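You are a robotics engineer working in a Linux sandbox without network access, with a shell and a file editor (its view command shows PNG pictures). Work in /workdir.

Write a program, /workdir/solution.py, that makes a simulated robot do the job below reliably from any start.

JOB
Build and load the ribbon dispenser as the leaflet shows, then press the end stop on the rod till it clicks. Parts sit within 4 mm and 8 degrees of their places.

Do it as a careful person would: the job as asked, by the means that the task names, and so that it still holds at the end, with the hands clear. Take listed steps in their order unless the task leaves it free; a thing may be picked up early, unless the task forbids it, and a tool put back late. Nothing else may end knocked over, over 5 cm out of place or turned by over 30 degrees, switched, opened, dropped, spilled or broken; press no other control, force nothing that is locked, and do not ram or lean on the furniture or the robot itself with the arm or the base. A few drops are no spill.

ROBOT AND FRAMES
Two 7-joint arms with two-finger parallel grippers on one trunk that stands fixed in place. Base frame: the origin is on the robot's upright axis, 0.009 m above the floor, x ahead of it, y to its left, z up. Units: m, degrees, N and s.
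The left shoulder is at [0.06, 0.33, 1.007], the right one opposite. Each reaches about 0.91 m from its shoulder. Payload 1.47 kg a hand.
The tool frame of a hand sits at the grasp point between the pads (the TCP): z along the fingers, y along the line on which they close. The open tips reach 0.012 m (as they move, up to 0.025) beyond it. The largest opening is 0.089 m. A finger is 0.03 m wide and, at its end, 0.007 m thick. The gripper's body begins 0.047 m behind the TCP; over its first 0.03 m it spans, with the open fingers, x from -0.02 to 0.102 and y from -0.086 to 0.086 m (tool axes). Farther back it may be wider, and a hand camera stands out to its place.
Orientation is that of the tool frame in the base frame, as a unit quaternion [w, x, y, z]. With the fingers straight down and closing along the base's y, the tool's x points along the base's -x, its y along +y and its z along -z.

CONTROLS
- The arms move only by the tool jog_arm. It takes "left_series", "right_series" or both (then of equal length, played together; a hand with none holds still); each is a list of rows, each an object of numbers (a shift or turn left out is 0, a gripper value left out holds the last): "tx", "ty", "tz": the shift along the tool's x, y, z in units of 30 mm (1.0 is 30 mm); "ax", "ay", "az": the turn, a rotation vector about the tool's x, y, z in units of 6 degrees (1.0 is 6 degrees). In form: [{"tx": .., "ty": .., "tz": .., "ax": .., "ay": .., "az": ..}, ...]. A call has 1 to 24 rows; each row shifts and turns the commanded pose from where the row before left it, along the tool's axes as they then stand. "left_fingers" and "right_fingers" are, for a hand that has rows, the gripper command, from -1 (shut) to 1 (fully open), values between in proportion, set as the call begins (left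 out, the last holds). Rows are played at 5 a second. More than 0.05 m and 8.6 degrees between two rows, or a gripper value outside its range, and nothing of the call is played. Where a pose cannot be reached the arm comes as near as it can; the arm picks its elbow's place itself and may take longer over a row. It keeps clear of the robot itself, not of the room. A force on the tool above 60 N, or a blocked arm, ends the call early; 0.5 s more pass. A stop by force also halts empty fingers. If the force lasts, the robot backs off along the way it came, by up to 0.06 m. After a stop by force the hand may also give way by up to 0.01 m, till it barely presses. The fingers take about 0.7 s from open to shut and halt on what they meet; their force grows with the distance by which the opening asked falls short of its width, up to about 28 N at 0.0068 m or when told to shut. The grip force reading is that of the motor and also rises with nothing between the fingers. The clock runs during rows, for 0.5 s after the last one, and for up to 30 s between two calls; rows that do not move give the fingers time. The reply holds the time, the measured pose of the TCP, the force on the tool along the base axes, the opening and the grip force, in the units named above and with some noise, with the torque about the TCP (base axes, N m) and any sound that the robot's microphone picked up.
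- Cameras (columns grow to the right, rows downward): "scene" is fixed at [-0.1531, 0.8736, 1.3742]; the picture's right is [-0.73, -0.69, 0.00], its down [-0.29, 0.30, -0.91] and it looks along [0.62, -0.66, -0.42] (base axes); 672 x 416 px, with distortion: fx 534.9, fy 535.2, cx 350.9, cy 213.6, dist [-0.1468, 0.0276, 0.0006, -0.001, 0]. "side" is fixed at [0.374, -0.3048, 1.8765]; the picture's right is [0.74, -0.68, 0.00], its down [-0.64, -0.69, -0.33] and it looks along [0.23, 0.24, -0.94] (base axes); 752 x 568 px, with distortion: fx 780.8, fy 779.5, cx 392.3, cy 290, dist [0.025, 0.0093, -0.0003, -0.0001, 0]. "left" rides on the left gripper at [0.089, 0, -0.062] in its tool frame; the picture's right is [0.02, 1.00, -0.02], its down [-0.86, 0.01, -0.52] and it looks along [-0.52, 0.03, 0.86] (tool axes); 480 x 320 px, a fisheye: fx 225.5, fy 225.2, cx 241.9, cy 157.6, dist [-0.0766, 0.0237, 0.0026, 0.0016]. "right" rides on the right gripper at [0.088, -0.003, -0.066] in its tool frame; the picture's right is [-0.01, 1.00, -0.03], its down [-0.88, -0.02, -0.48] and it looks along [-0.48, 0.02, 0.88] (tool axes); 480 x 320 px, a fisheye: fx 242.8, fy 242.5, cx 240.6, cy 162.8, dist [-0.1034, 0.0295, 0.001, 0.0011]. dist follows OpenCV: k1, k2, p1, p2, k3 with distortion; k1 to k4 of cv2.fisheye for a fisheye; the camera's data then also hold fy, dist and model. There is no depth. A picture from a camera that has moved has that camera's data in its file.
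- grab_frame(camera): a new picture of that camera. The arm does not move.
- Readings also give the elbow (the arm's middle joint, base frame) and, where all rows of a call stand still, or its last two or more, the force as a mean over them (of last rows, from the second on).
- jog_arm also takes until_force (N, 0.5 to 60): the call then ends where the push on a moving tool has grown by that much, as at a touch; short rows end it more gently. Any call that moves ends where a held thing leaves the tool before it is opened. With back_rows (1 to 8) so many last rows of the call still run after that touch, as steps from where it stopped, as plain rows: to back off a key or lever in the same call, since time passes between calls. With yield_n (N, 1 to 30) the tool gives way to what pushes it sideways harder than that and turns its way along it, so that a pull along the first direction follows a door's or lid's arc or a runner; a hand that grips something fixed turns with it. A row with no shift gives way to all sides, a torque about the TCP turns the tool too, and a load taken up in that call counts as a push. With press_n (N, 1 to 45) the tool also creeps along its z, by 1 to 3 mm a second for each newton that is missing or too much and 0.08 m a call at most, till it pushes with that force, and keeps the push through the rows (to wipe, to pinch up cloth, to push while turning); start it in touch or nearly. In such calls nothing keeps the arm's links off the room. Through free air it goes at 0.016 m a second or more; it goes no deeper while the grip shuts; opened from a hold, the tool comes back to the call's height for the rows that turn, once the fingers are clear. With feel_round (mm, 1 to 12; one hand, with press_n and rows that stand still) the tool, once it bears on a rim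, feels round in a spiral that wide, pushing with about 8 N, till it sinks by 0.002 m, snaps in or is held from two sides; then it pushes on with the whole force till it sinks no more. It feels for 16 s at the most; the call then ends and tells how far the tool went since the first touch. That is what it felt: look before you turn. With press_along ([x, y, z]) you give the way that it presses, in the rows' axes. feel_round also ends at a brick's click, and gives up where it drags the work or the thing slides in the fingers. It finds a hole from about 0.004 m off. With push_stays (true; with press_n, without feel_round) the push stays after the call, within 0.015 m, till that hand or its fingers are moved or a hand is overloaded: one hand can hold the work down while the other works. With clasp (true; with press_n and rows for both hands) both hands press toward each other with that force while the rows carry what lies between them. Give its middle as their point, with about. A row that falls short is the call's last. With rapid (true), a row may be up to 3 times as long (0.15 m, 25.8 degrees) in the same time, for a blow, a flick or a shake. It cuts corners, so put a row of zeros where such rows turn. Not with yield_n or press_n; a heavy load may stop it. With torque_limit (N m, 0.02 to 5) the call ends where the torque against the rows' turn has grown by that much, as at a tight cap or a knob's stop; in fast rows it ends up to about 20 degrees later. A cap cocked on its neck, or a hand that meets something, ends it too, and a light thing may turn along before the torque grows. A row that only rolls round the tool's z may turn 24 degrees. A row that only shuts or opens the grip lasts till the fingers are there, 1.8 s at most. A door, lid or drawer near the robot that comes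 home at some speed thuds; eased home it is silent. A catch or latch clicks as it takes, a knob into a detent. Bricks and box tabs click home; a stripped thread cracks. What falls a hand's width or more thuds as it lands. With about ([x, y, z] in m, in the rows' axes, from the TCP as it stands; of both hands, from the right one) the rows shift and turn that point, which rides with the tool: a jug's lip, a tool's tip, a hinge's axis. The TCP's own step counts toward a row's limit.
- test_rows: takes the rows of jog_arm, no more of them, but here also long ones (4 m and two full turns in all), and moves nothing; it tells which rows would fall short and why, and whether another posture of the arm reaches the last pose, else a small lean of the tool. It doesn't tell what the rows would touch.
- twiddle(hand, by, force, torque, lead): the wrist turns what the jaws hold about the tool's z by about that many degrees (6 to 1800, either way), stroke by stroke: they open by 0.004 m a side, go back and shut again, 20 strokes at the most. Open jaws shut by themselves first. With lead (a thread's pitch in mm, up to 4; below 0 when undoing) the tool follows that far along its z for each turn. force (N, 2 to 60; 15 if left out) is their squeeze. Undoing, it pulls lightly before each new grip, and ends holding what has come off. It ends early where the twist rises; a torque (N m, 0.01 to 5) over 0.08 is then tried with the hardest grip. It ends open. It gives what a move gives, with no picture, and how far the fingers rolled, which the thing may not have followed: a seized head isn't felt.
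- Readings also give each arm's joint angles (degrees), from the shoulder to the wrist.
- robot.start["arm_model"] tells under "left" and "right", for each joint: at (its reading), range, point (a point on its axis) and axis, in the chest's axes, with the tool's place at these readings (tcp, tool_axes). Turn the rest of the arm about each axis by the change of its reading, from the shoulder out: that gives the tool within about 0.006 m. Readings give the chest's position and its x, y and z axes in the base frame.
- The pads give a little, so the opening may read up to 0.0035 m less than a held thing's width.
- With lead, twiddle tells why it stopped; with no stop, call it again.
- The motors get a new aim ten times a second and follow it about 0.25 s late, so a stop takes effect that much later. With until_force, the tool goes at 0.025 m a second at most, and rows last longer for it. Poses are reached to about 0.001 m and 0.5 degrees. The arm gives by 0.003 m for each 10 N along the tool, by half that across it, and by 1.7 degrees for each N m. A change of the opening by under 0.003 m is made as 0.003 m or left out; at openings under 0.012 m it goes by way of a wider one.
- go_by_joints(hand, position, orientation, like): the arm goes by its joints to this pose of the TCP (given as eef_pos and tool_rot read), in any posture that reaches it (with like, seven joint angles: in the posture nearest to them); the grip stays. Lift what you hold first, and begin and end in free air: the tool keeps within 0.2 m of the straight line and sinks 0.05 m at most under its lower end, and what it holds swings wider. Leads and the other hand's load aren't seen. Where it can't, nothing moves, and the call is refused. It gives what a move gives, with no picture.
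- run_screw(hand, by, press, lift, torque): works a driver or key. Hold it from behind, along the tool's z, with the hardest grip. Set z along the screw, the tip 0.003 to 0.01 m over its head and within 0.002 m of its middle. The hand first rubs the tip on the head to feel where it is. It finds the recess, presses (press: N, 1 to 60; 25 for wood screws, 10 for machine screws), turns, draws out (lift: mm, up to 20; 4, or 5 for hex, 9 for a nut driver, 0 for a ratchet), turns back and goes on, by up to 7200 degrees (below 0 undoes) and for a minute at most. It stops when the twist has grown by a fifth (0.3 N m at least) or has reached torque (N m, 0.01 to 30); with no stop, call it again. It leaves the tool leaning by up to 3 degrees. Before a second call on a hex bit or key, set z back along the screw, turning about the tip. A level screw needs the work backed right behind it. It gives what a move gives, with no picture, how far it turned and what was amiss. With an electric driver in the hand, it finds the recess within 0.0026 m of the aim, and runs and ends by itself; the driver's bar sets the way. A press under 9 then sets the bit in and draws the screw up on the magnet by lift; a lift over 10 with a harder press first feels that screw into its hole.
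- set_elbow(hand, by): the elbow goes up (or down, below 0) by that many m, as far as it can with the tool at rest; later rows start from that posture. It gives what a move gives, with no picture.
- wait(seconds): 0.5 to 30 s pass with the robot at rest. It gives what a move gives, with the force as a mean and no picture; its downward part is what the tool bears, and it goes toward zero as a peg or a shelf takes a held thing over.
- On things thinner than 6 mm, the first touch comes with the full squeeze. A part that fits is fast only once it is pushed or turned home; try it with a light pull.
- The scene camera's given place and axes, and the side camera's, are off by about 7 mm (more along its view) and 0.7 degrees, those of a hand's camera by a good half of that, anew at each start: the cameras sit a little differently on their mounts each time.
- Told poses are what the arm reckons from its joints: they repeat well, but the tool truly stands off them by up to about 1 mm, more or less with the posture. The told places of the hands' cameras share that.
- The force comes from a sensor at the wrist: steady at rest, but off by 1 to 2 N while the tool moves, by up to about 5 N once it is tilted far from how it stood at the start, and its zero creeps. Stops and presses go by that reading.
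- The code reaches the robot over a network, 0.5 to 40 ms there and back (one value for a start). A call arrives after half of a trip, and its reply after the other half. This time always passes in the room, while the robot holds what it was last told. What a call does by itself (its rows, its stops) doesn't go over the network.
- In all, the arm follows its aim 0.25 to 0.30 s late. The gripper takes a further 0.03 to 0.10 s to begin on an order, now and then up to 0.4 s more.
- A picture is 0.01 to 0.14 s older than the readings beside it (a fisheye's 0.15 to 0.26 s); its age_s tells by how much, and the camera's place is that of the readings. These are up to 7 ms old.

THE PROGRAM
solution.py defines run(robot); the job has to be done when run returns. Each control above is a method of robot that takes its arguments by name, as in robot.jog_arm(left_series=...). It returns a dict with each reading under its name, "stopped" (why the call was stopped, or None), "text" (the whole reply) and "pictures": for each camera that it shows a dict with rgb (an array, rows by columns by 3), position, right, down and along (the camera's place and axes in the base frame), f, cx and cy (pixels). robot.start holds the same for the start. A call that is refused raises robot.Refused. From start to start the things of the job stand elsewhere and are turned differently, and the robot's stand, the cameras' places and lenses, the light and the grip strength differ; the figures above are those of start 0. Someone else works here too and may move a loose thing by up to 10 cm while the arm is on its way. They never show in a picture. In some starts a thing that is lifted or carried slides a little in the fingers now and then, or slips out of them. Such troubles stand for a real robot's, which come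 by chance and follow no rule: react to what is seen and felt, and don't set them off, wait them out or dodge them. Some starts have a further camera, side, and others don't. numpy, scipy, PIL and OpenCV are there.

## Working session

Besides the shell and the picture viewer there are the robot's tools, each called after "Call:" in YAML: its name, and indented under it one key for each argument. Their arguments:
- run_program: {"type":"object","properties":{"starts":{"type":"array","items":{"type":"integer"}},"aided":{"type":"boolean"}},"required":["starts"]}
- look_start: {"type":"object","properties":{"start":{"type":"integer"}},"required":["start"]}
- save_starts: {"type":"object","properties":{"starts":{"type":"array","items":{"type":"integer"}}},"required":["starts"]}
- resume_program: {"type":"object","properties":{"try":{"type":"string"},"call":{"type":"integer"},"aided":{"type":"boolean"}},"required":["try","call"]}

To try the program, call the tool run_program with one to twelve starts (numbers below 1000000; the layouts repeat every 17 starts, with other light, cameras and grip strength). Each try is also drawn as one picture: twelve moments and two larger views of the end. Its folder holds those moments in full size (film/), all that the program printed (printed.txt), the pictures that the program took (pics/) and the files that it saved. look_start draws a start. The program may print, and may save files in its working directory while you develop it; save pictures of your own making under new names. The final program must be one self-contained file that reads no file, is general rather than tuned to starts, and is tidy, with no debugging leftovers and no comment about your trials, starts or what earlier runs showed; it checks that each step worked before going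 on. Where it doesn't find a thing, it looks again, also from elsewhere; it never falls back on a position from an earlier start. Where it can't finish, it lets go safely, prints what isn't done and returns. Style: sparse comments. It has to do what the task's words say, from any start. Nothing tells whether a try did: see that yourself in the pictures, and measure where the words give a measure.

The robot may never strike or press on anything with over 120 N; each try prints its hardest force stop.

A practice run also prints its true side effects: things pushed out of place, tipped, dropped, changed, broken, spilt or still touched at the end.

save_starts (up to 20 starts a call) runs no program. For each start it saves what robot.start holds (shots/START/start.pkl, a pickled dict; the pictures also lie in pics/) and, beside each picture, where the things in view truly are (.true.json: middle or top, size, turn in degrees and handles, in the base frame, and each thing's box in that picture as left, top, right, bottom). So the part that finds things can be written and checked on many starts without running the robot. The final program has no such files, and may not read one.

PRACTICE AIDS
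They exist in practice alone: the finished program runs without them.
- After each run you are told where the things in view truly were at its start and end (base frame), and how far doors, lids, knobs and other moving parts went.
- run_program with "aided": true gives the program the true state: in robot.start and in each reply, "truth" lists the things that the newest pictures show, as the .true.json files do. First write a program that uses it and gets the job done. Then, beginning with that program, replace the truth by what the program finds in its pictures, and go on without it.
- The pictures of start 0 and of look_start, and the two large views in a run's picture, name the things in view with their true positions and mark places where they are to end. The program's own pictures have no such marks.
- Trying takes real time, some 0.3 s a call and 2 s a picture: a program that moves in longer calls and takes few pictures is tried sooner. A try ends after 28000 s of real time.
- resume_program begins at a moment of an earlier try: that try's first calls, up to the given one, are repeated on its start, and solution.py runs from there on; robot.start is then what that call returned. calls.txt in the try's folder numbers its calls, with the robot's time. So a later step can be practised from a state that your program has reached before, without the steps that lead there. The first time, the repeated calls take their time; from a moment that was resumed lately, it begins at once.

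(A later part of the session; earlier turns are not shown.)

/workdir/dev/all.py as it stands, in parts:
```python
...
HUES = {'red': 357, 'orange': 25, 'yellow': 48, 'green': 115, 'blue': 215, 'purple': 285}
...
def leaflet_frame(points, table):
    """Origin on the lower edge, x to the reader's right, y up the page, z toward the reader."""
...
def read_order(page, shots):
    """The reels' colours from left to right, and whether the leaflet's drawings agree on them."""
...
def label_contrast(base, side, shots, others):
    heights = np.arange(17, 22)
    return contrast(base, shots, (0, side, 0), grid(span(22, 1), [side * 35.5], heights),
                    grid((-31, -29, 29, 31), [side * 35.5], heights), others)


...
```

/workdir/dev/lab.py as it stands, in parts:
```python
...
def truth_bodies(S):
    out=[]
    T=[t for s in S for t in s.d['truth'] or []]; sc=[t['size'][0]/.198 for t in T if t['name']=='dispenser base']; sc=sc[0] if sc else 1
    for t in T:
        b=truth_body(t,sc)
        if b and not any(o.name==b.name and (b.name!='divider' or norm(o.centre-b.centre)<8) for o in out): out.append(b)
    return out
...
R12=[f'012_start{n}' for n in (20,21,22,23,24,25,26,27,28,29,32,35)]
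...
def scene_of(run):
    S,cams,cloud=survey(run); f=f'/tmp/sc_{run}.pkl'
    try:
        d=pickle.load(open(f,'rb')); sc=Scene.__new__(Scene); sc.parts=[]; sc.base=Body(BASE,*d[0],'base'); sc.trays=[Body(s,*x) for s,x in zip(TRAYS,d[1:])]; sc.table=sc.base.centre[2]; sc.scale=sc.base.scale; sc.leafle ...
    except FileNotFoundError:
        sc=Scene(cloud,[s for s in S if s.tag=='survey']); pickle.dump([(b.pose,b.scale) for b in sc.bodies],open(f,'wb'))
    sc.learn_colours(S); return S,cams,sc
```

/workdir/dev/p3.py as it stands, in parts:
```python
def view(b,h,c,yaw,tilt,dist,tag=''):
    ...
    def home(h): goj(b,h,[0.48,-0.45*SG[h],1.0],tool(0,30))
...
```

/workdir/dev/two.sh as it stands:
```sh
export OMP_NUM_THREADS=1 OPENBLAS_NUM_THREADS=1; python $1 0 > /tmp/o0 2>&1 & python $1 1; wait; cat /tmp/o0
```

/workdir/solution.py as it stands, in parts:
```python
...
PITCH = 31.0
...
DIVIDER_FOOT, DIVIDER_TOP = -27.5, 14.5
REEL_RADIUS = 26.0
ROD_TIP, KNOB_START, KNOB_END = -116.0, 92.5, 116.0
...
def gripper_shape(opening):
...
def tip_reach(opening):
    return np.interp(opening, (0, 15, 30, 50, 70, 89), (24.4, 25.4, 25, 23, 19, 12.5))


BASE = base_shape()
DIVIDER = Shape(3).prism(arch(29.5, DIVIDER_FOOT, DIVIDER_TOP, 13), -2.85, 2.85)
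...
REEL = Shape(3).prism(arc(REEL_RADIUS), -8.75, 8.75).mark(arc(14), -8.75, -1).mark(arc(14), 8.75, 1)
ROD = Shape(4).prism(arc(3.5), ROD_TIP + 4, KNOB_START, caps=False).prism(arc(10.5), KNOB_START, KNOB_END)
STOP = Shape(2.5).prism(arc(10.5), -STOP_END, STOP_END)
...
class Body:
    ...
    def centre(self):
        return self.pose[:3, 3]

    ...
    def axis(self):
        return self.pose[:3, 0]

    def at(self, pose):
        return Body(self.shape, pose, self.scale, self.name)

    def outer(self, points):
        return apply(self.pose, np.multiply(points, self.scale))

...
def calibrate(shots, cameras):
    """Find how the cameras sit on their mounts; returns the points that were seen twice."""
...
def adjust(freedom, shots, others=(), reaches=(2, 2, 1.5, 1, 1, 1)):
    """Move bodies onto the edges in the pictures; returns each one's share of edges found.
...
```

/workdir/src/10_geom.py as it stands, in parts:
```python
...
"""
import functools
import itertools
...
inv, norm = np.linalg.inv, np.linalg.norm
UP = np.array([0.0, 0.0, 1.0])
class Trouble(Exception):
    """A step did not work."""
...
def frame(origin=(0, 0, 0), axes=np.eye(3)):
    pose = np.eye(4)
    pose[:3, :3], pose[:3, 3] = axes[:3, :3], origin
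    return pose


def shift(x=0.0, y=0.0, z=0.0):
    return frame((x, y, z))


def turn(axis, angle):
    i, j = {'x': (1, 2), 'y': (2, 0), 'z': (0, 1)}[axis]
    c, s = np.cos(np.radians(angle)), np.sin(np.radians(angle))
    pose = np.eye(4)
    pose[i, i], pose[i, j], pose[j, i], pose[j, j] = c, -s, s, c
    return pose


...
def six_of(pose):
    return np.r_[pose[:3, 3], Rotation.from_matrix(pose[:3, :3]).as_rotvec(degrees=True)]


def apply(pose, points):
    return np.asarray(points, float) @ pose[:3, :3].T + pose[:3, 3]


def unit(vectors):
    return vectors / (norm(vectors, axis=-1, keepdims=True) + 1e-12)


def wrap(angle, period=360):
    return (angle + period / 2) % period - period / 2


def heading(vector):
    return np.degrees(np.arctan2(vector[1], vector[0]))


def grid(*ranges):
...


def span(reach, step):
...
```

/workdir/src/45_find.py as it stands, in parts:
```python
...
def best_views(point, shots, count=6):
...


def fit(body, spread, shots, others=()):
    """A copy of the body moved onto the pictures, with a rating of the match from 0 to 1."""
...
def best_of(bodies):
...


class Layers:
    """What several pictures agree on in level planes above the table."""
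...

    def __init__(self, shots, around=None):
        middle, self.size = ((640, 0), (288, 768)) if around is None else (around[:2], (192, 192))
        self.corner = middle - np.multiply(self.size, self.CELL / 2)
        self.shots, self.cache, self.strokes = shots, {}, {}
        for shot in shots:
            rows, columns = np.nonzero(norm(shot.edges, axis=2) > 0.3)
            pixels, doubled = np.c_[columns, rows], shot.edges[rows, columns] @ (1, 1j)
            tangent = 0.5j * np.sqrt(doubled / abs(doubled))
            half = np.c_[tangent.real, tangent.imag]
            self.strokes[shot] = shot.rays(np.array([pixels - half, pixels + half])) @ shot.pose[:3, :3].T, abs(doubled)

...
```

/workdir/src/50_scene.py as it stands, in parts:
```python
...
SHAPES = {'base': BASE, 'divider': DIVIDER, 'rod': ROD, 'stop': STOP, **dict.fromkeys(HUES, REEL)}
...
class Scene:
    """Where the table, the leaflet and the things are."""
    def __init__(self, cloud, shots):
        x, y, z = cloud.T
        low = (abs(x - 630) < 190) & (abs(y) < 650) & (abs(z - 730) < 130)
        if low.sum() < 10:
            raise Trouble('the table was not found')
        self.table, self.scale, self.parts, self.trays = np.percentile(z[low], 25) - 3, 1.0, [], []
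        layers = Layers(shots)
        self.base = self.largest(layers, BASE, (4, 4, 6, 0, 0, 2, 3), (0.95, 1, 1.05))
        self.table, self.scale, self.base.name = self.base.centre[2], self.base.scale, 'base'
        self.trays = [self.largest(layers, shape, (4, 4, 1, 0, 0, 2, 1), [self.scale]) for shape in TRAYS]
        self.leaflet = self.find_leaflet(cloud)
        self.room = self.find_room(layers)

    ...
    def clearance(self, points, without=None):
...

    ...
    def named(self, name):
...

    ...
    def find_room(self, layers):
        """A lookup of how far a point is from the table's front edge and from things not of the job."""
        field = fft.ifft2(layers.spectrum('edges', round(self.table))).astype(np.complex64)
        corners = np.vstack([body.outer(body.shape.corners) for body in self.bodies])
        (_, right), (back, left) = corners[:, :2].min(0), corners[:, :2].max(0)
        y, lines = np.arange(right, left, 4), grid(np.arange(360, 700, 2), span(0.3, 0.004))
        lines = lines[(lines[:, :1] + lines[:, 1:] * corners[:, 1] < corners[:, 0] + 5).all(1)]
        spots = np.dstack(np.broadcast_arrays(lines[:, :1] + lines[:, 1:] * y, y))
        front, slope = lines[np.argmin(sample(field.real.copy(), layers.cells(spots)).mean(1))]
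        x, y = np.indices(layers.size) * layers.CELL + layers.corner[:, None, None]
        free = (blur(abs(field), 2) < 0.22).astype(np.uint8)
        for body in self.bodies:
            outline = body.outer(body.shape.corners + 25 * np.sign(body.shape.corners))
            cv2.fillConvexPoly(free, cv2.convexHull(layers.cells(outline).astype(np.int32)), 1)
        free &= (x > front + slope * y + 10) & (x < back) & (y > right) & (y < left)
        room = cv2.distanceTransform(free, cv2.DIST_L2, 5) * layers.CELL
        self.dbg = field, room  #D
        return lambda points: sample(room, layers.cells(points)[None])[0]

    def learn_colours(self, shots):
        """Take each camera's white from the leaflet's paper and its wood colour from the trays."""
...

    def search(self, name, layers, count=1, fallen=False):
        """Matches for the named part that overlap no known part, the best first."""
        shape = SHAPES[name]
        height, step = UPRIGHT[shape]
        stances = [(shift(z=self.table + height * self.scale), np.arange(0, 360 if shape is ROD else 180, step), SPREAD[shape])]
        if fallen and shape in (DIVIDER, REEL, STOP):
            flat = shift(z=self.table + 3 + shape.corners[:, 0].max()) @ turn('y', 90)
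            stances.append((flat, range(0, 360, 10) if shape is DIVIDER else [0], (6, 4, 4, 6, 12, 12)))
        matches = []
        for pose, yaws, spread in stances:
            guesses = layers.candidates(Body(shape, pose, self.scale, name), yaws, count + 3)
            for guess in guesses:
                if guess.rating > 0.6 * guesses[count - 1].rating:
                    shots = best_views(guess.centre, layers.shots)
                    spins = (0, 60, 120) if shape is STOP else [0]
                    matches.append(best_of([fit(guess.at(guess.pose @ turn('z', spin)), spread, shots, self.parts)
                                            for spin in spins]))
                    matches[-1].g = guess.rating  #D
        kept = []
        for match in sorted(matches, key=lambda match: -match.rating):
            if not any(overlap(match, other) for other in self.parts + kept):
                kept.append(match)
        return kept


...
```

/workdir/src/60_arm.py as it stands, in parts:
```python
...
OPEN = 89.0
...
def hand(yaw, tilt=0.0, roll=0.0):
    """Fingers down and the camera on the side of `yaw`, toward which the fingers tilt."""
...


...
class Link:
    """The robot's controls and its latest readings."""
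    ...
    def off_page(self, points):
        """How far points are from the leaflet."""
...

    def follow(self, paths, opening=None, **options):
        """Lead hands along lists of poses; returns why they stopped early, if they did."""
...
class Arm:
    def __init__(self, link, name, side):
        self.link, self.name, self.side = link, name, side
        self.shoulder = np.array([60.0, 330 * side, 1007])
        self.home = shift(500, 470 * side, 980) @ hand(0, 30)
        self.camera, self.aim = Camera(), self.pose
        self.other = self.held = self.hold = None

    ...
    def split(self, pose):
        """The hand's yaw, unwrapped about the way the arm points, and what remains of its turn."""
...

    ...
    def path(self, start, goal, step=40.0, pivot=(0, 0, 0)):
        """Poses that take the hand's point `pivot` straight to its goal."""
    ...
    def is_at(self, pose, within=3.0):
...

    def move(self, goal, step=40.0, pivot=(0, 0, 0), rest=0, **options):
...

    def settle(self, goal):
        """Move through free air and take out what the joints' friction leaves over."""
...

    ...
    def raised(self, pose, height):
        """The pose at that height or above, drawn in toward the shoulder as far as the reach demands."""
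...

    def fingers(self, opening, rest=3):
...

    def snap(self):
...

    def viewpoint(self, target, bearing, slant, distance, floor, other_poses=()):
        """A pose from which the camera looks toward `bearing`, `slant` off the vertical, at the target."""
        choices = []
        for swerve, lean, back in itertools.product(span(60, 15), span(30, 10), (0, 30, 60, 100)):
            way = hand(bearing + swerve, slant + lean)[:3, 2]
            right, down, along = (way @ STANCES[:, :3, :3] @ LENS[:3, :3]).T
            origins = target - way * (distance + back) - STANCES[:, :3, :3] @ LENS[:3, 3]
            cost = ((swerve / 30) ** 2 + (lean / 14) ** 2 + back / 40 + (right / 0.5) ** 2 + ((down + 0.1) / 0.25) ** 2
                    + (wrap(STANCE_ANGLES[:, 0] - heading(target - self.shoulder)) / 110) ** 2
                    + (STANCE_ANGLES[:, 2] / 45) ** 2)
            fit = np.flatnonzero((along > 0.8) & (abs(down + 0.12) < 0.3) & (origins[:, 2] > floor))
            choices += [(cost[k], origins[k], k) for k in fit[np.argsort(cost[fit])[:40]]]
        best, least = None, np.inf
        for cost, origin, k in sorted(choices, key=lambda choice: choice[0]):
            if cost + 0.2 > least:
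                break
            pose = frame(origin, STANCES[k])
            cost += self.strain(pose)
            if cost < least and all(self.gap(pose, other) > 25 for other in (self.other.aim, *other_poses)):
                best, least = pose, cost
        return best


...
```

View /workdir/v/a.png

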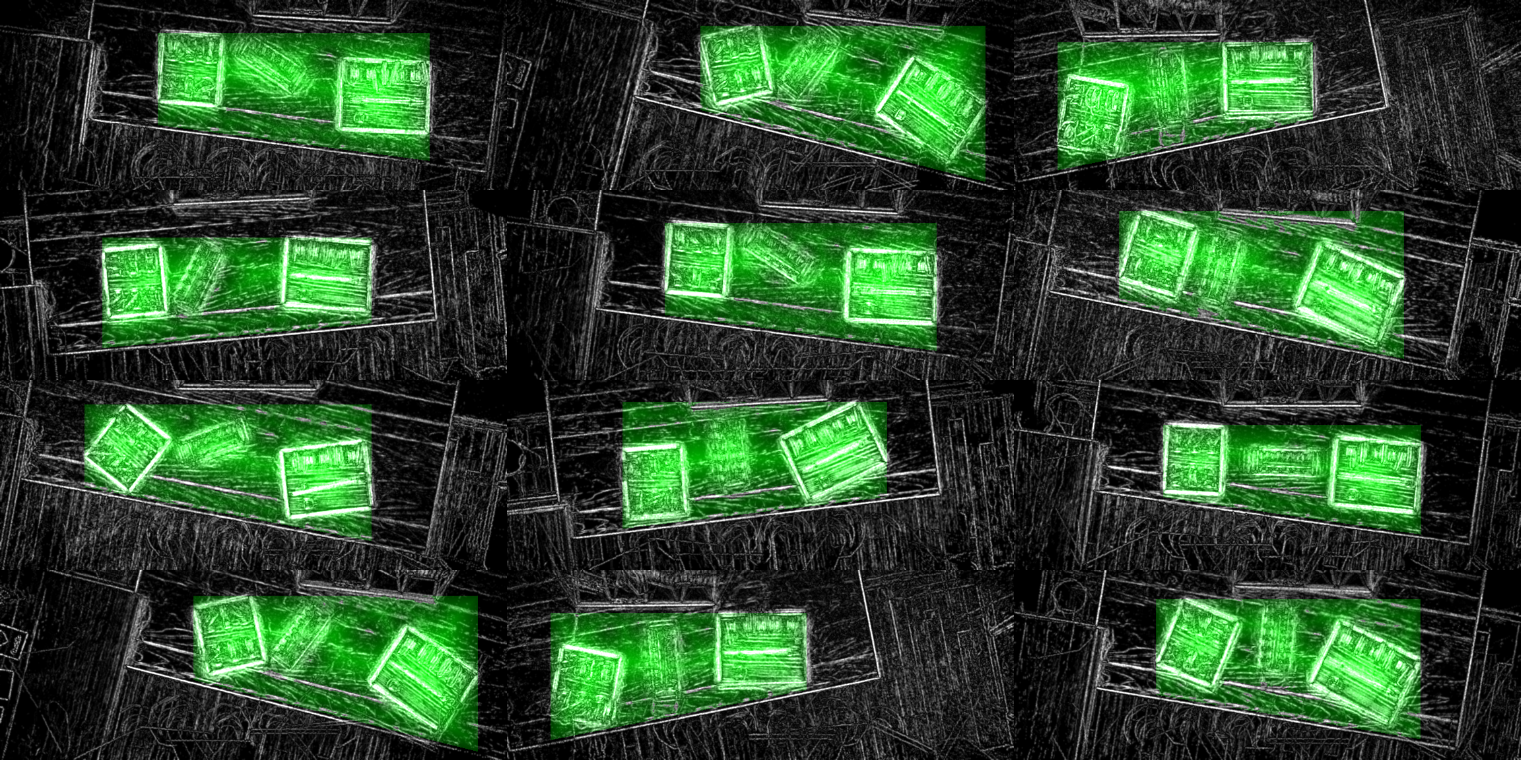

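```bash
cd /workdir; python - <<'E'
s=open('src/45_find.py').read()
s=s.replace("shots, around=None):","shots, around=None, least=0.3):").replace("axis=2) > 0.3)","axis=2) > least)")
open('src/45_find.py','w').write(s)
s=open('src/50_scene.py').read()
s=s.replace("self.find_room(layers)","self.find_room(Layers(shots, least=0.85))").replace("span(0.3, 0.004)","span(0.4, 0.005)")
open('src/50_scene.py','w').write(s)
E
cat > src/70_plan.py <<'E'
# ---------------------------------------------------------------- choosing grips and places

Grip = collections.namedtuple('Grip', 'cost pose width opening')
Plan = collections.namedtuple('Plan', 'cost arm grip pick goal')
NO_PLAN = Plan(np.inf, None, None, None, None)
LIFT = 70.0


def grip_at(cost, tip, attitude, width, margin):
    """A grip in the part's axes, given by the place of the fingers' ends."""
    return Grip(cost, frame(tip, attitude) @ shift(z=-tip_reach(width)), width, min(width + margin, OPEN))


def fitting_grips(part):
    """Grips with which a part can be brought to its place."""
    size, grips = part.scale, []
    for way, tilt in itertools.product((1, -1), range(0, 51, 10)):
        lean = np.radians(tilt)
        if part.shape is BASE:
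            grips += [grip_at((x / 35) ** 2 + (tilt / 50) ** 2, (x, 0, 10 + tilt / 8), hand(90 - 90 * way, tilt), 71 * size, 30)
                      for x in span(40, 20) if tilt < 50]
        elif part.shape is DIVIDER:
            grips.append(grip_at((tilt / 50 - 0.5) ** 2, (0, way * tilt / 8, -3), hand(90 * way, tilt), 5.8, 7))
        elif part.shape is REEL:
            corner = tilt / 3 - 15, REEL_RADIUS * size - 15 - tilt / 20
            tip = 0, way * (corner[0] + 15 * np.cos(lean)), corner[1] + 15 * np.sin(lean)
            grips.append(grip_at((tilt / 60) ** 2, tip, hand(90 * way, tilt), 17.5 * size, 13))
        elif tilt < 40:
            along = KNOB_START * size + 16.5 if part.shape is ROD else -6
            grips.append(grip_at((tilt / 40) ** 2, (along, 0, -6 if part.shape is ROD else -4),
                                 hand(90 - 90 * way, tilt), 21 * size, 12))
    return grips


def has_fallen(part):
    return part.shape is not BASE and abs(part.axis[2]) > 0.6


def moving_grips(part):
    """Grips with which a part can be stood upright somewhere else."""
    size = part.scale
    if not has_fallen(part):
        ends = [grip_at(0, (0, 0, -5), hand(90 * way), 22 * size, 14) for way in (1, -1)]
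        return fitting_grips(part) + (ends if part.shape is STOP else [])
    up = np.sign(part.axis[2])
    width, depth, height = {DIVIDER: (58.6, -3, -9), REEL: (51.6, 1, 0), STOP: (21, 3, 7)}[part.shape]
    return [grip_at(abs(tilt - 70) / 10, (-up * depth, 0, height), hand(90 + 90 * up, tilt), width * size, 16)
            for tilt in (65, 70, 75)]


def likenesses(part):
    """Turns that leave the part looking the same."""
    spins = [turn('x', angle) for angle in (range(0, 360, 10) if part.shape in (REEL, ROD, STOP) else [0])]
    return spins + ([turn('z', 180) @ spin for spin in spins] if part.shape in (DIVIDER, REEL) else [])


def cheapest(options, price):
    """The least of cost + price(item) over (cost, item) pairs, pricing as few as possible."""
    least, best = np.inf, None
    for cost, item in sorted(options, key=lambda option: option[0]):
        if cost >= least:
            break
        cost += price(item)
        if cost < least:
            least, best = cost, item
    return least, best


class Planner:
    def __init__(self, link, scene):
        self.link, self.scene = link, scene

    def pick_price(self, arm, pose, part, opening):
        strain = arm.strain(pose, shift(z=LIFT) @ pose) / 2
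        if np.isinf(strain):
            return strain
        points = apply(pose, gripper_shape(round(opening)).edges[:, :3])
        points = points[points[:, 2] < self.scene.table + 75]
        gap = self.scene.clearance(np.vstack([points + UP * rise for rise in (0, 15, 30)]), part)
        return strain + max(0.0, 3 - min(gap, points[:, 2].min() - self.scene.table + 2)) ** 2 / 8

    def best_pick(self, arm, part, grip):
        """The jaws straighten a part that they meet a little askew, which can gain reach or room."""
        options = []
        askew = grid(span(8, 8), span(12, 4)) if part.shape in (REEL, DIVIDER) and not has_fallen(part) else [(0, 0)]
        for likeness in likenesses(part)[:36 if part.shape in (REEL, ROD, STOP) else 1]:
            pose = part.pose @ likeness @ grip.pose
            if pose[2, 2] < -0.6 and pose[2, 0] > -0.45 and abs(pose[2, 1]) < 0.4:
                tip = apply(pose, (0, 0, 18))
                options += [((yaw / 8) ** 2 + (roll / 7) ** 2 + 4 * pose[2, 1] ** 2 + 1 + pose[2, 2],
                             frame(tip, turn('z', yaw) @ pose @ turn('x', roll)) @ shift(z=-18)) for yaw, roll in askew]
        return cheapest(options, lambda pose: self.pick_price(arm, pose, part, grip.opening))

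    def best_goal(self, arm, part, grip, goals):
        options = []
        for (cost, goal), likeness in itertools.product(goals, likenesses(part)):
            pose = goal @ likeness @ grip.pose
            if abs(pose[2, 0] - grip.pose[2, 0]) < 0.05 and pose[2, 2] < 0 and abs(pose[2, 1]) < 0.4:
                options.append((cost + 4 * pose[2, 1] ** 2, goal @ likeness))
        run_up = shift(230 if part.shape is ROD else 0)
        return cheapest(options, lambda goal: arm.strain(goal @ grip.pose, shift(z=LIFT) @ goal @ run_up @ grip.pose) / 2)

    def plan(self, part, goals, grips, arms=None):
        best = NO_PLAN
        for arm, grip in itertools.product(arms or self.link.arms, sorted(grips, key=lambda grip: grip.cost)):
            if grip.cost < best.cost:
                cost, goal = self.best_goal(arm, part, grip, goals)
                if grip.cost + cost < best.cost:
                    more, pick = self.best_pick(arm, part, grip)
                    best = min(best, Plan(grip.cost + cost + more, arm, grip, pick, goal), key=lambda plan: plan.cost)
        return best

    def work_strain(self, base_pose):
        """How awkward the assembly is with the base at this pose."""
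        (left, right), seat = self.link.arms, functools.partial(self.scene.seat, base_pose=base_pose)
        tasks = [(arm, seat(along), [hand(90, tilt) for tilt in (15, 40)])
                 for arm, along in ((right, -62), (left, 78), (right, 140), (left, -140))]
        tasks += [(arm, seat(-arm.side * 120), [turn('x', -20) @ hand(90 - 90 * arm.side, tilt) for tilt in (0, 30)])
                  for arm in (left, right)]
        return sum(min(arm.strain(shift(z=60) @ place @ attitude) for attitude in attitudes)
                   for arm, place, attitudes in tasks)

    def base_places(self):
        """Free places for the base, label to the front, that both arms work at with ease."""
        scene, places = self.scene, []
        rim = grid(span(100, 20), (-36, 0, 36), [3]) * scene.scale
        for x, y, yaw in grid(np.arange(480, 740, 20), scene.base.centre[1] + span(200, 20), span(45, 15)):
            pose = shift(x, y, scene.table) @ turn('z', yaw - 90)
            points = apply(pose, rim)
            room = scene.room(points).min()
            if room > 15 and (gap := scene.clearance(points, scene.base)) > 8:
                cost = 20 / room + 8 / min(gap, 40) + norm((pose - scene.base.pose)[:3, 3]) / 500 + (yaw / 90) ** 2
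                places.append((cost + self.work_strain(pose), pose))
        return sorted((place for place in places if np.isfinite(place[0])), key=lambda place: place[0])

    def free_spots(self, part):
        """Spots on the table that suit both arms, the best first."""
        scene = self.scene
        spots = grid(np.arange(450, 760, 10), span(450, 10), [scene.table + 3])
        gap = np.min([body.distance(spots) for body in scene.bodies if body is not part], 0)
        room = np.minimum(scene.room(spots), np.minimum(gap, scene.base.distance(spots) - 20))
        reach = np.max([norm((spots - arm.shoulder)[:, :2], axis=1) for arm in self.link.arms], 0)
        return spots[np.argsort(np.maximum(reach, 650) + np.maximum(55 - room, 0) ** 2 / 6 - room / 10)]

    def relay(self, part, goal, arms=None):
        """A plan that stands the part on the table so that it can then be fitted."""
        height = -part.shape.corners[:, 2].min() * part.scale
        stages = []
        for yaw in range(0, 360, 45):
            stage = frame(self.free_spots(part)[0] + UP * (height - 3), turn('z', yaw))
            stages.append((self.plan(part.at(stage), [(0, goal)], fitting_grips(part), arms).cost, stage))
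        return self.plan(part, stages, moving_grips(part))


E
cat > src/80_hands.py <<'E'
# ---------------------------------------------------------------- looking and handling

GOOD = 0.45
TRACK = {BASE: (5, 5, 0.7, 0, 0, 3), DIVIDER: (2, 2, 0.5, 0.5, 0.5, 3), REEL: (3, 3, 0.7, 0, 1, 6),
         ROD: (3, 2, 0.7, 0, 0.3, 1), STOP: (4, 6, 0.7, 0, 1, 10)}
SLIP = {DIVIDER: (0.3, 5, 5, 10, 0.3, 0.3), REEL: (0.5, 5, 5, 0, 1, 1), ROD: (3, 2, 5, 0, 3, 1), STOP: (4, 2, 3, 0, 5, 2)}


class Hands:
    """Moves the arms about the scene, keeps the scene up to date, and takes and sets down parts."""

    def __init__(self, link):
        self.link, self.scene, self.planner = link, None, None

    def travel(self, arm, goal, opening=OPEN):
        """Take an empty hand to a pose, over the top of everything."""
        table = self.scene.table
        near = norm((goal - arm.aim)[:3, 3]) < 130 and norm(six_of(inv(goal) @ arm.aim)[3:]) < 20
        start, end = (arm.raised(pose, table + (100 if near else 160)) for pose in (arm.aim, goal))
        self.make_room(arm, [*arm.path(start, end, 100), goal])
        if start[2, 3] > arm.aim[2, 3]:
            arm.move(shift(z=min(LIFT, (start - arm.aim)[2, 3])) @ arm.aim)
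        if near:
            arm.move(end, opening=opening)
        else:
            if not arm.is_at(start):
                arm.move(start)
            arm.swing(end)
        arm.move(goal, opening=opening)
        self.confirm(arm, goal)

    def confirm(self, arm, goal):
        for _ in range(2):
            if not arm.is_at(goal):
                log('  off goal', arm.name, six_of(inv(goal) @ arm.pose), self.link.reply['stopped'])  #D
                arm.aim = arm.pose
                arm.move(goal)
        if not arm.is_at(goal):
            arm.aim = arm.pose
            raise Trouble(f'the {arm.name} hand did not get to its pose')

    def make_room(self, arm, poses):
        other = arm.other
        if other.held is None and not other.is_at(other.home) and min(arm.gap(pose, other.aim) for pose in poses) < 15:
            other.move(other.raised(other.aim, self.scene.table + 160))
            other.swing(other.home)

    def look(self, arm, target, bearing, slant, distance, later=()):
        """A list with a picture of the target, empty if no such view can be had."""
        pose = arm.viewpoint(target, bearing, slant, distance, self.scene.table + 100,
                             [arm.other.aim, *later] if arm.other.held else later)
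        if pose is None:
            log('  no view', arm.name, target)  #D
            return []
        if not arm.is_at(pose):
            with contextlib.suppress(Trouble):
                self.travel(arm, pose)
        return [arm.snap()]

    def nearest_arm(self, point):
        return min((arm for arm in self.link.arms if arm.held is None), key=lambda arm: norm(point - arm.shoulder))

    def look_round(self, point, distance=230):
        arm = self.nearest_arm(point)
        ahead = heading(point - arm.shoulder)
        return sum((self.look(arm, point, ahead + bearing, slant, distance) for bearing, slant in ((-65, 28), (0, 15), (65, 28))), [])

    def track(self, body, shots):
        """Update a body that is about where it was; False if it is not there."""
        match = fit(body, TRACK[body.shape] if not has_fallen(body) else (0.7, 3, 3, 4, 1, 1), shots, self.scene.bodies)
        log('  track', body.name, round(match.rating, 2), match.centre - body.centre, 'true err', true_err(match))  #D
        if match.rating < GOOD:
            return False
        self.update(body, match.pose)
        return True

    def update(self, body, pose):
        if body is self.scene.base:
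            for part in self.scene.fitted:
                part.pose = pose @ inv(body.pose) @ part.pose
        body.pose = pose

    def find_again(self, body):
        """Look for a thing around its last place, from farther and farther off, then all over the table."""
        scene = self.scene
        last = np.r_[body.centre[:2], scene.table + 20]
        for around, distance in ((last, 260), (last, 330), (None, None)):
            shots = self.look_round(around, distance) if distance else self.look_over()
            matches = scene.search(body.name, Layers(shots, around), lost=body)
            log('  find again', body.name, [(round(m.rating, 2), m.centre, has_fallen(m)) for m in matches])  #D
            if matches and matches[0].rating > 0.8 * GOOD:
                shots = self.look_round(np.r_[matches[0].centre[:2], last[2]], 210)
                matches = scene.search(body.name, Layers(shots, matches[0].centre), lost=body)
            if matches and matches[0].rating > GOOD:
                flip = body is scene.base and matches[0].axis @ body.axis < 0
                self.update(body, matches[0].pose @ turn('z', 180 * flip))
                log('  found', round(matches[0].rating, 2), body.centre, true_err(body))  #D
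                return
        raise Trouble(f'the {body.name} was not found')

    def look_over(self):
        """Pictures of the whole table, taken from high above it."""
        shots = []
        for arm in sorted(self.link.arms, key=lambda arm: -abs(arm.aim[1, 3])):
            if self.scene:
                arm.move(arm.raised(arm.aim, self.scene.table + 160))
            arm.swing(arm.home)
        for arm in self.link.arms:
            for x, y, bearing, slant, distance in ((680, 0, -50, 25, 370), (660, 150, 40, 15, 350), (730, 230, 0, 40, 430),
                                                   (660, 330, -60, 15, 350), (660, 480, 40, 15, 350)):
                pose = arm.viewpoint(np.array([x, y * arm.side, 720]), bearing * arm.side, slant, distance, 930)
                if pose is not None:
                    arm.swing(pose)
                    shots.append(arm.snap())
            arm.swing(arm.home)
        return shots

    def take(self, part, make_plan):
        """Look at the part from just above, grip it and lift it; returns the plan followed."""
        for _ in range(4):
            plan, planned = make_plan(), part.pose
            if plan is NO_PLAN:
                raise Trouble(f'no way was found to take the {part.name}')
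            arm, grip = plan.arm, plan.grip
            log(' take', part.name, arm.name, round(plan.cost, 2), 'yaw, lean', round(arm.split(plan.pick)[0]), arm.split(plan.pick)[1][3:5])  #D
            self.travel(arm, arm.raised(plan.pick, self.scene.table + (150 if part.shape in (BASE, ROD) else 115)))
            if not self.track(part, [arm.snap()]):
                self.find_again(part)
            elif norm((part.pose - planned)[:3, 3]) < 4:
                break
        else:
            raise Trouble(f'the {part.name} was not seen clearly')
        pick = part.pose @ inv(planned) @ plan.pick
        top = part.outer(part.shape.corners)[:, 2].max()
        rise = min(LIFT, top + 12 - apply(pick, [(-15, 0, 25), (15, 0, 25)])[:, 2].min())
        arm.move(shift(z=LIFT) @ pick, opening=grip.opening, rest=3)
        arm.settle(shift(z=rise) @ pick)
        stopped = arm.move(shift(z=-rise) @ arm.aim, 10, until_force=5)
        log('  down', six_of(inv(pick) @ arm.pose), bool(stopped))  #D
        if stopped and (arm.pose - pick)[2, 3] > 4:
            raise Trouble(f'the fingers met something beside the {part.name}')
        arm.fingers(0, rest=4)
        hold, found = inv(grip.pose), inv(arm.pose) @ part.pose
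        hold[(0, 2), 3] = found[(0, 2), 3]
        arm.held, arm.hold, arm.width = part, hold, grip.width
        log('  gripped', round(arm.opening, 1), round(grip.width, 1))  #D
        self.check_grip(arm)
        self.check_grip(arm, arm.move(shift(z=25) @ arm.aim, 10))
        return plan

    def check_grip(self, arm, stopped=None):
        arm.held.pose = arm.pose @ arm.hold
        if abs(arm.opening - arm.width) > 3:
            log('  LOST', arm.held.name, arm.opening, arm.held.centre, stopped, self.link.sounds)  #D
            raise Trouble(f'the {arm.held.name} is not in the fingers')
        if stopped:
            raise Trouble(f'the hand was stopped: {stopped}')

    def carry(self, arm, goal, above):
        """Bring the held part over its goal, no higher than what lies on the way demands."""
        part, scene, pivot = arm.held, self.scene, arm.hold[:3, 3]
        end, skin = goal @ inv(arm.hold), apply(arm.hold, part.shape.skin * part.scale)
        for height, first in itertools.product((30, 45, 68, 80, 100), (0, 0.5, 1)):
            a, b = (shift(z=max(least, scene.table + height - apply(pose, skin)[:, 2].min())) @ pose
                    for pose, least in ((arm.aim, 0), (end, above)))
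            drawn = frame((apply(b, pivot) - apply(a, pivot)) * first) @ a
            way = arm.path(a, drawn, 25) + arm.path(drawn, b, 25, pivot)
            points = np.vstack([apply(pose, skin) for pose in way])
            if scene.clearance(points, part) > 9 and self.link.off_page(points).min() > 12:
                break
        self.make_room(arm, [*way[::2], end])
        self.check_grip(arm, self.link.follow({arm: arm.path(arm.aim, a, 20) + way}))
        self.confirm(arm, b)
        self.check_grip(arm)

    def guide(self, arm, pose, step=10.0, **options):
        """Move the held part to a pose; True if a force stopped it."""
        stopped = arm.move(pose @ inv(arm.hold), step, arm.hold[:3, 3], **options)
        self.check_grip(arm)
        return bool(stopped)

    def release(self, arm, margin=8.0):
        if arm.held:
            arm.held.pose, arm.held = arm.pose @ arm.hold, None
        arm.fingers(arm.opening + margin)
        arm.move(shift(z=45) @ arm.aim, 15)

    def set_down(self, arm, goal):
        part = arm.held
        self.carry(arm, goal, 20)
        self.guide(arm, shift(z=15) @ goal)
        self.guide(arm, shift(z=-4) @ goal, 2, until_force=3)
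        log('  set down', part.centre - goal[:3, 3])  #D
        self.release(arm, 14)
        part.pose = goal
        self.check(arm, part)

    def check(self, arm, part):
        """Look at a part that was just let go."""
        self.travel(arm, arm.raised(arm.aim, self.scene.table + 140))
        shots = [arm.snap()]
        if part is not self.scene.base and self.scene.base.distance(part.centre[None])[0] < 30:
            self.track(self.scene.base, shots)
        if not self.track(part, shots):
            self.find_again(part)

    def watch(self, arm, shots):
        """Measure the base, and the part in the fingers, in the same pictures."""
        scene, part, base = self.scene, arm.held, self.scene.base
        self.check_grip(arm)
        if not self.track(base, shots):
            self.find_again(base)
            return False
        match = fit(part, SLIP[part.shape], shots, scene.bodies)
        if match.rating < GOOD + 0.1:
            turned = [arm.pose @ shift(x, 0, 18 + z) @ turn('y', angle) @ shift(z=-18) @ arm.hold
                      for x, z, angle in grid(span(7, 7), (0, 7), span(30, 15 if part.shape is not ROD else 5))]
            others = [body for body in scene.bodies if body is not part]
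            match = best_of([match] + [fit(part.at(pose), SLIP[part.shape], shots, others) for pose in turned])
        before, part.pose = base.pose, match.pose
        play = {shot.play: np.repeat((0.5, 0.05) if shot.camera is arm.camera else (1.2, 0.15), 3) for shot in shots}
        adjust({base: TRACK[BASE], part: SLIP[part.shape], **play}, shots, scene.bodies)
        after, base.pose = base.pose, before
        self.update(base, after)
        log('  watch', round(match.rating, 2), 'in hand', six_of(inv(arm.pose @ arm.hold) @ part.pose), 'base', true_err(base), 'part', true_err(part))  #D
        arm.hold = inv(arm.pose) @ part.pose
        return True


E
cat > src/90_job.py <<'E'
# ---------------------------------------------------------------- the job

class Job(Hands):
    def __init__(self, robot):
        super().__init__(Link(robot))
        self.order, self.shots = [], []

    def survey(self):
        link, cameras = self.link, [arm.camera for arm in self.link.arms]
        shots = self.look_over()
        self.scene = scene = Scene(calibrate(shots, cameras), shots)
        if len(scene.leaflet) < 12:
            raise Trouble('the leaflet was not found')
        link.page = leaflet_frame(scene.leaflet, scene.table)
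        close = {}
        for tray in scene.trays:
            arm = self.nearest_arm(tray.centre) if not close else arm.other
            for bearing, slant in ((-60, 28), (0, 10), (60, 28)):
                close[tray] = close.get(tray, []) + self.look(arm, tray.centre + UP * 20, heading(tray.centre - arm.shoulder) + bearing, slant, 240)
            for along, bearing in ((30, 15), (130, -15)):
                shots += self.look(arm, apply(link.page, (along, 120, 0)), bearing, 50, 270)
        shots += sum(close.values(), [])
        self.scene = scene = Scene(calibrate(shots, cameras), shots)
        self.planner, link.page = Planner(link, scene), leaflet_frame(scene.leaflet, scene.table)
        scene.learn_colours(shots)
        self.order, sure = read_order(link.page, shots)
        log('order', self.order, sure, 'table', round(scene.table, 1), 'scale', round(scene.scale, 3), true_err(scene.base))  #D
        if not sure:
            raise Trouble('the leaflet could not be read')
        self.count_parts([Layers(close[tray], tray.centre) for tray in scene.trays], shots)

    def count_parts(self, trays, shots):
        scene, everywhere = self.scene, Layers(shots)
        for name in (*HUES, 'divider', 'rod', 'stop'):
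            count = 5 if name == 'divider' else 1
            for layers in (trays[name not in HUES], everywhere):
                missing = count - len(scene.named(name))
                if missing:
                    scene.parts += [match for match in scene.search(name, layers, count)[:missing] if match.rating > GOOD]
            log(' ', name, [(round(p.rating, 2), true_err(p)) for p in scene.named(name)])  #D
            if len(scene.named(name)) < count:
                raise Trouble(f'a part was not found: {name}')

    def find_label(self):
        """Turn the base's frame so that the label is on its front."""
        scene, base = self.scene, self.scene.base
        views = [(side, arm) for side in (-1, 1) for arm in self.link.arms]
        for side, arm in sorted(views, key=lambda view: view[0] * base.pose[:3, 1] @ unit(base.centre - view[1].shoulder)):
            shots = self.look(arm, base.outer((0, side * 35, 20)), heading(-side * base.pose[:3, 1]), 50, 220)
            if shots and not self.track(base, shots):
                self.find_again(base)
                continue
            darker = label_contrast(base, side, shots, scene.parts + scene.trays)
            log('  label', side, arm.name, darker)  #D
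            if darker is not None and abs(darker - 0.11) > 0.04:
                if (darker > 0.11) == (side > 0):
                    base.pose = base.pose @ turn('z', 180)
                return
        raise Trouble('the label on the base was not seen')

    def place_base(self):
        base, planner = self.scene.base, self.planner

        def make_plan():
            places = planner.base_places()[:12]
            log('  place', [(round(c, 2), p[:2, 3], round(heading(p[:3, 0]))) for c, p in places[:2]])  #D
            plan = planner.plan(base, places, fitting_grips(base))
            if plan is NO_PLAN and places:
                swing = wrap(heading(places[0][1][:3, 0]) - heading(base.axis))
                stages = [(cost, pose @ turn('z', -swing / 2)) for cost, pose in places]
                plan = planner.plan(base, stages, fitting_grips(base))
            return plan

        self.find_label()
        for _ in range(3):
            places = planner.base_places()
            if not places:
                raise Trouble('no place was found for the base')
            if base.axis[1] < 0 and planner.work_strain(base.pose) < planner.work_strain(places[0][1]) + 1:
                return
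            plan = self.take(base, make_plan)
            self.set_down(plan.arm, plan.goal)
            self.find_label()
        raise Trouble('the base did not get to its place')

    def fetch(self, part, along, arms=None):
        """Get a part into a hand that can fit it, by way of the table where need be."""
        planner, scene = self.planner, self.scene

        def make_plan():
            goal = scene.seat(along)
            plan = NO_PLAN if has_fallen(part) else planner.plan(part, [(0, goal)], fitting_grips(part), arms)
            return planner.relay(part, goal, arms) if plan is NO_PLAN else plan

        for _ in range(3):
            plan = self.take(part, make_plan)
            if norm((plan.goal - scene.seat(along))[:3, 3]) < 1:
                return plan.arm, inv(scene.seat(along)) @ plan.goal
            self.set_down(plan.arm, plan.goal)
        raise Trouble(f'the {part.name} could not be brought within reach')

    def offset(self, part, along):
        return apply(inv(self.scene.seat(along)), part.centre)

    def is_seated(self, part, along, within):
        offset, straight = self.offset(part, along), abs(part.axis @ self.scene.base.axis) > 0.993
        log('  seated?', part.name, offset, straight)  #D
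        return straight and (abs(offset) < within).all()

    def fit_divider(self, along):
        scene = self.scene
        loose = [part for part in scene.named('divider') if part not in scene.fitted]
        part = min(loose, key=lambda part: norm(part.centre - scene.base.centre))
        if not self.is_seated(part, along, 2.5):
            arm, likeness = self.fetch(part, along)
            for sweep in (1.8, -2.5, 3, -3.5, 2):
                seat = scene.seat(along)
                self.carry(arm, seat @ likeness, 35)
                bearing = heading(scene.base.axis * -arm.side) - 25 * arm.side
                shots = [arm.snap()] + self.look(arm.other, apply(seat, (0, 0, 20)), bearing, 55, 240,
                                                 [seat @ likeness @ inv(arm.hold)])
                if self.watch(arm, shots) and self.slot_in(arm, along, likeness, sweep):
                    break
            else:
                raise Trouble('the divider did not go into its slot')
            self.release(arm)
            self.check(arm, part)
            if not self.is_seated(part, along, 2.5):
                raise Trouble('the divider is not in its slot')
        scene.fitted.append(part)

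    def slot_in(self, arm, along, likeness, sweep):
        """Lean the divider, draw its lower edge over the slot till it catches, right it and push it home."""
        seat, foot = self.scene.seat(along), DIVIDER_FOOT * self.scene.scale

        def pose(x, height, lean):
            return seat @ shift(x, 0, foot + height) @ turn('y', lean) @ shift(z=-foot) @ likeness

        def height():
            return apply(inv(seat), arm.held.outer((0, 0, DIVIDER_FOOT)))[2] - foot

        lean = 10 * np.sign(sweep)
        self.guide(arm, pose(0, max(height(), 30), 0))
        self.guide(arm, pose(-sweep, 24, lean))
        self.guide(arm, pose(-sweep, 11, lean), 2, until_force=3)
        touch = height()
        self.guide(arm, pose(0.8 * sweep, touch - 2, lean), 1.5)
        self.guide(arm, pose(0.8 * sweep, touch - 3.5, 0), 1.5)
        self.guide(arm, pose(0.8 * sweep, -4, 0), 3, until_force=8)
        log('  slot', round(touch, 1), round(height(), 1), arm.read('contact_force'))  #D
        if height() < 2.5:
            return True
        self.guide(arm, pose(0, 35, 0))
        return False

    def load_reel(self, colour, along):
        scene, part = self.scene, self.scene.named(colour)[0]
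        if not self.is_seated(part, along, 4):
            arm, likeness = self.fetch(part, along)
            for _ in range(3):
                self.carry(arm, scene.seat(along) @ likeness, 45)
                if not self.watch(arm, [arm.snap()]):
                    continue
                seat = scene.seat(along) @ likeness
                arm.settle(shift(z=max(45, self.offset(part, along)[2])) @ seat @ inv(arm.hold))
                self.guide(arm, shift(z=10) @ seat, until_force=4) or self.guide(arm, seat, 2, until_force=3)
                log('  lowered', self.offset(part, along), arm.read('contact_force'))  #D
                if self.offset(part, along)[2] < 10:
                    break
                self.guide(arm, shift(z=50) @ seat)
            else:
                raise Trouble(f'the {colour} reel did not go into its bay')
            arm.move(shift(z=1) @ arm.aim)
            self.release(arm, 5)
            part.pose = seat
            self.check(arm, part)
            if not self.is_seated(part, along, 4):
                raise Trouble(f'the {colour} reel is not in its bay')
        scene.fitted.append(part)

    def let_go(self):
        """Put down what the hands hold and raise them."""
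        for arm in self.link.arms:
            part = arm.held
            if part and abs(arm.opening - arm.width) < 3:
                arm.move(shift(z=-120) @ arm.aim, until_force=3)
            if self.scene and arm.aim[2, 3] < self.scene.table + 100 or part:
                self.release(arm)
            if part:
                self.find_again(part)

    def steps(self):
        yield 'finding the parts and reading the leaflet', self.survey
        yield 'setting the base', self.place_base
        for slot in (2, 1, 0, -1, -2):
            yield 'fitting the dividers', functools.partial(self.fit_divider, slot * PITCH)
        for bay, colour in enumerate(self.order):
            yield 'loading the reels', functools.partial(self.load_reel, colour, (bay - 2.5) * PITCH)

    def run(self):
        for title, step in self.steps():
            for tries_left in reversed(range(4)):
                try:
                    log('==', title)  #D
                    step()
                    break
                except Trouble as trouble:
                    log('TROUBLE', trouble)  #D
                    with contextlib.suppress(Trouble):
                        self.let_go()
                    if not tries_left:
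                        print(f'Not done: {title} and what follows, as {trouble}.')
                        return


def run(robot):
    Job(robot).run()
E
python - <<'E'
s=open('src/50_scene.py').read()
s=s.replace("self.table, self.scale, self.parts, self.trays = np.percentile(z[low], 25) - 3, 1.0, [], []","self.table, self.parts, self.fitted = np.percentile(z[low], 25) - 3, [], []")
s=s.replace("count=1, fallen=False)","count=1, lost=None)").replace("if fallen and shape in","if shape in")
s=s.replace("        shape = SHAPES[name]\n","        shape, others = SHAPES[name], [body for body in (self.base, *self.parts) if body is not lost]\n        if shape is BASE:\n            others = [body for body in others if body not in self.fitted]\n")
s=s.replace("spread, shots, self.parts)","spread, shots, others)").replace("for other in self.parts + kept","for other in others + kept")
open('src/50_scene.py','w').write(s)
s=open('src/60_arm.py').read()
s=s.replace("for other in (self.other.aim, *other_poses))","for other in other_poses)").replace("self.held = self.hold = None","self.held = self.hold = self.width = None")
open('src/60_arm.py','w').write(s)
E
sed -i 's/^import functools/import collections\nimport contextlib\nimport functools/' src/10_geom.py
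cat > dev/rec.py <<'E'
import pickle, time, traceback
np.set_printoptions(precision=1, suppress=True, linewidth=250, legacy='1.25')
_log = open('log.txt', 'w'); REC = None
def log(*a):
    print(REC.n if REC else '', *a, file=_log, flush=True)
    if REC and a[0] in ('==', ' take'): REC.tag = str(a[1])[:12]
def true_err(b):
    key = {'base': 'dispenser base', 'rod': 'dispenser rod', 'stop': 'end stop', 'divider': 'divider'}.get(b.name, b.name + ' ribbon reel')
    c = b.outer({'base': (0, 0, 27.9), 'divider': (0, 0, -6.45), 'rod': (2, 0, 0), 'stop': (-1.2, 0, 0)}.get(b.name, (0, 0, 0)))
    for s in REC.shots[::-1][:25]:
        T = [c - np.array(t['centre']) * 1000 for t in s['truth'] or [] if t['name'] == key]
        if T and (b.name != 'divider' or min(map(norm, T)) < 12): return min(T, key=norm)
class Rec:
    def __init__(s, robot):
        s.robot, s.start, s.Refused, s.shots, s.last, s.tag, s.n = robot, robot.start, robot.Refused, [], robot.start, '', 0
    def __getattr__(s, name):
        def call(**a):
            s.n += 1
            r = getattr(s.robot, name)(**a)
            if name == 'grab_frame':
                d = dict(r['pictures'][a['camera']]); d.update(cam=a['camera'], tag=s.tag, truth=r.get('truth'), call=s.n,
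                    read={k: v for k, v in s.last.items() if k not in ('pictures', 'text', 'truth')})
                sc = s.job.scene
                d['belief'] = [(b.name, b.pose, b.scale) for b in sc.bodies] if sc else []
                d['cams'] = {a.name: (a.camera.pose, a.camera.white, a.camera.wood) for a in s.job.link.arms}
                s.shots.append(d)
            else:
                s.last = r
                x = [k for k in r if 'reach' in k or 'approached' in k]
                if r.get('heard'): x.append(r['heard'])
                if r['stopped'] and 'as much as was asked' not in r['stopped']: x.append(r['stopped'])
                if x: log('  !', name, x)
            return r
        return call
def run(robot):
    global REC
    REC = Rec(robot); t = time.time()
    try:
        REC.job = Job(REC); REC.job.run()
    except Exception:
        log(traceback.format_exc()); print('CRASH')
    finally:
        log('END real', round(time.time() - t), 'cpu', round(time.process_time())); pickle.dump(REC.shots, open('shots.pkl', 'wb'))
E
cat > dev/build.sh <<'E'
cd /workdir
if [ "$1" = final ]; then cat src/*.py | grep -v '#D$' > solution.py; else cat src/*.py dev/rec.py $1 > solution.py; fi
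python -m py_compile solution.py && wc -l solution.py
E
sed -i '1a def log(*a): print(*a)\ndef true_err(b): return None' dev/lab.py
cat > /tmp/b.py <<'E'
exec(open('/workdir/dev/lab.py').read())
class R: start={'left_eef_pos':[.4369,.1536,1.0194],'left_tool_rot':[0,0,1,0],'right_eef_pos':[.44,-.67,1],'right_tool_rot':[0,0,1,0]}
def d(p): return 'NONE' if p is NO_PLAN else f'{p.arm.name[0]}{p.cost:.1f}'
for run in R12[int(sys.argv[1])::2]:
    S,cams,sc=scene_of(run); sc.room=sc.find_room(Layers([s for s in S if s.tag=='survey'],least=.85)); sc.fitted=[]
    for tray,cam,names in ((sc.trays[0],cams['left'],list(HUES)),(sc.trays[1],cams['right'],['divider','rod','stop'])):
        Ly=Layers(best_views(tray.centre,[s for s in S if s.camera is cam and s.i!=15]),tray.centre)
        for n in names: k=5 if n=='divider' else 1; sc.parts+=sc.search(n,Ly,k)[:k]
    tb={b.name:b for b in truth_bodies(S)}; b=sc.base
    if b.axis@tb['base'].axis<0: b.pose=b.pose@turn('z',180)
    l=Link(R); l.page=leaflet_frame(sc.leaflet,sc.table); P=Planner(l,sc); t=time.time(); pl=P.base_places(); t1=time.time()-t
    if not pl: print(run,'no place'); continue
    p=P.plan(b,pl[:12],fitting_grips(b)); b.pose=p.goal if p.arm else pl[0][1]; out=f'{run[-2:]} {len(pl)} {pl[0][0]:.1f} {b.centre[:2]} {heading(b.axis):.0f} {d(p)} |'
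    for q in sc.parts:
        g=sc.seat({'divider':-62,'rod':4,'stop':-110}.get(q.name,78)); arms={'rod':[l.right],'stop':[l.left]}.get(q.name); p=P.plan(q,[(0,g)],fitting_grips(q),arms); out+=' '+q.name[0]+':'+d(p)+'F'*int(has_fallen(q))
        if p is NO_PLAN: p=P.relay(q,g,arms); out+='>'+d(p)+str(P.free_spots(q)[0][:2])
    print(out,round(t1),round(time.time()-t))
E
bash dev/build.sh; bash dev/two.sh /tmp/b.py
```

```text
1659 solution.py
21 77 0.9 [620.   -33.36] -90 r1.1 | r:l0.5 o:l0.1 y:l0.1 g:l0.1 b:l0.2 p:l0.2 d:r0.2 d:r0.1 d:r0.1 d:r0.2 d:r0.5 r:r0.0 s:l4.7 1 2
23 64 1.1 [620.    62.38] -90 l1.2 | r:l0.0 o:l0.0 y:l0.0 g:l0.0 b:l0.0 p:l0.1 d:r0.1 d:r0.1 d:r1.8 d:r0.1 d:r1.8 r:r0.0 s:l0.1 1 2
25 49 0.8 [640.    -9.87] -90 r0.9 | r:l0.1 o:l0.2 y:l0.2 g:l0.1 b:l0.1 p:l0.1 d:r0.1 d:r0.1 d:r0.1 d:r0.2 d:r1.1 r:r0.1 s:l1.8 1 2
27 1 3.2 [560.   235.25] -90 l3.2 | r:l0.0 o:l0.0 y:l0.0 g:l0.0 b:l0.0 p:l0.0 d:l0.4 d:l0.4 d:l0.9 d:l0.9 d:NONEF>NONE[550.  80.] r:r0.0 s:l0.0 1 1
29 47 1.1 [ 620.   -114.73] -90 r1.1 | r:r0.3 o:l0.9 y:r0.2 g:l0.5 b:r0.1 p:r0.4 d:r0.1 d:r0.1 d:r0.1 d:r0.1 d:r0.1 r:r0.0 s:NONE>r0.0[570. 100.] 1 3
35 61 0.9 [640.    13.02] -90 l1.2 | r:l0.1 o:l0.4 y:l0.1 g:l0.1 b:l0.1 p:l0.1 d:r0.1 d:r0.1 d:r3.1 d:r0.4 d:r0.1 r:r0.0 s:l3.8 1 2
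20 104 0.8 [620.   124.52] -90 l0.8 | r:l0.0 o:l0.0 y:l0.0 g:l0.0 b:l0.0 p:l0.0 d:r0.3 d:r0.3 d:r0.3 d:r0.3 d:r0.3 r:r0.1 s:l0.4 1 1
22 59 1.0 [620.    62.51] -90 l1.0 | r:l0.0 o:l0.1 y:l0.0 g:l0.2 b:l0.1 p:l0.0 d:r0.1 d:r0.1 d:r1.1 d:r1.6 d:r0.1 r:r0.0 s:l0.2 1 2
24 50 0.9 [620.    53.16] -90 l1.0 | r:l0.0 o:l0.0 y:l0.0 g:l0.0 b:l0.0 p:l0.0 d:r0.1 d:r0.1 d:r0.1 d:r0.1 d:r0.1 r:r0.1 s:l0.6 1 1
26 19 1.6 [ 620.   -163.09] -90 r1.7 | r:l1.0 o:r1.3 y:l0.9 g:r0.1 b:r0.4 p:r0.1 d:r0.1 d:r0.1 d:r0.1 d:r0.1 d:r0.1 r:r0.0 s:NONE>r0.1[590.   0.] 1 2
28 18 1.5 [660.   -6.4] -90 l1.8 | r:l0.1 o:l0.1 y:l0.1 g:l0.2 b:l0.2 p:l0.4 d:r0.1 d:r0.1 d:r0.1 d:r0.1 d:r0.1 r:r0.5 s:l0.5 1 2
32 20 1.4 [ 620.   -126.46] -90 r1.4 | r:r0.1 o:l0.6 y:r0.5 g:r0.3 b:l0.8 p:r0.1 d:r0.1 d:r0.1 d:r0.1 d:r0.1 d:r0.1 r:r0.0 s:NONE>r0.7[730. -50.] 1 2
```

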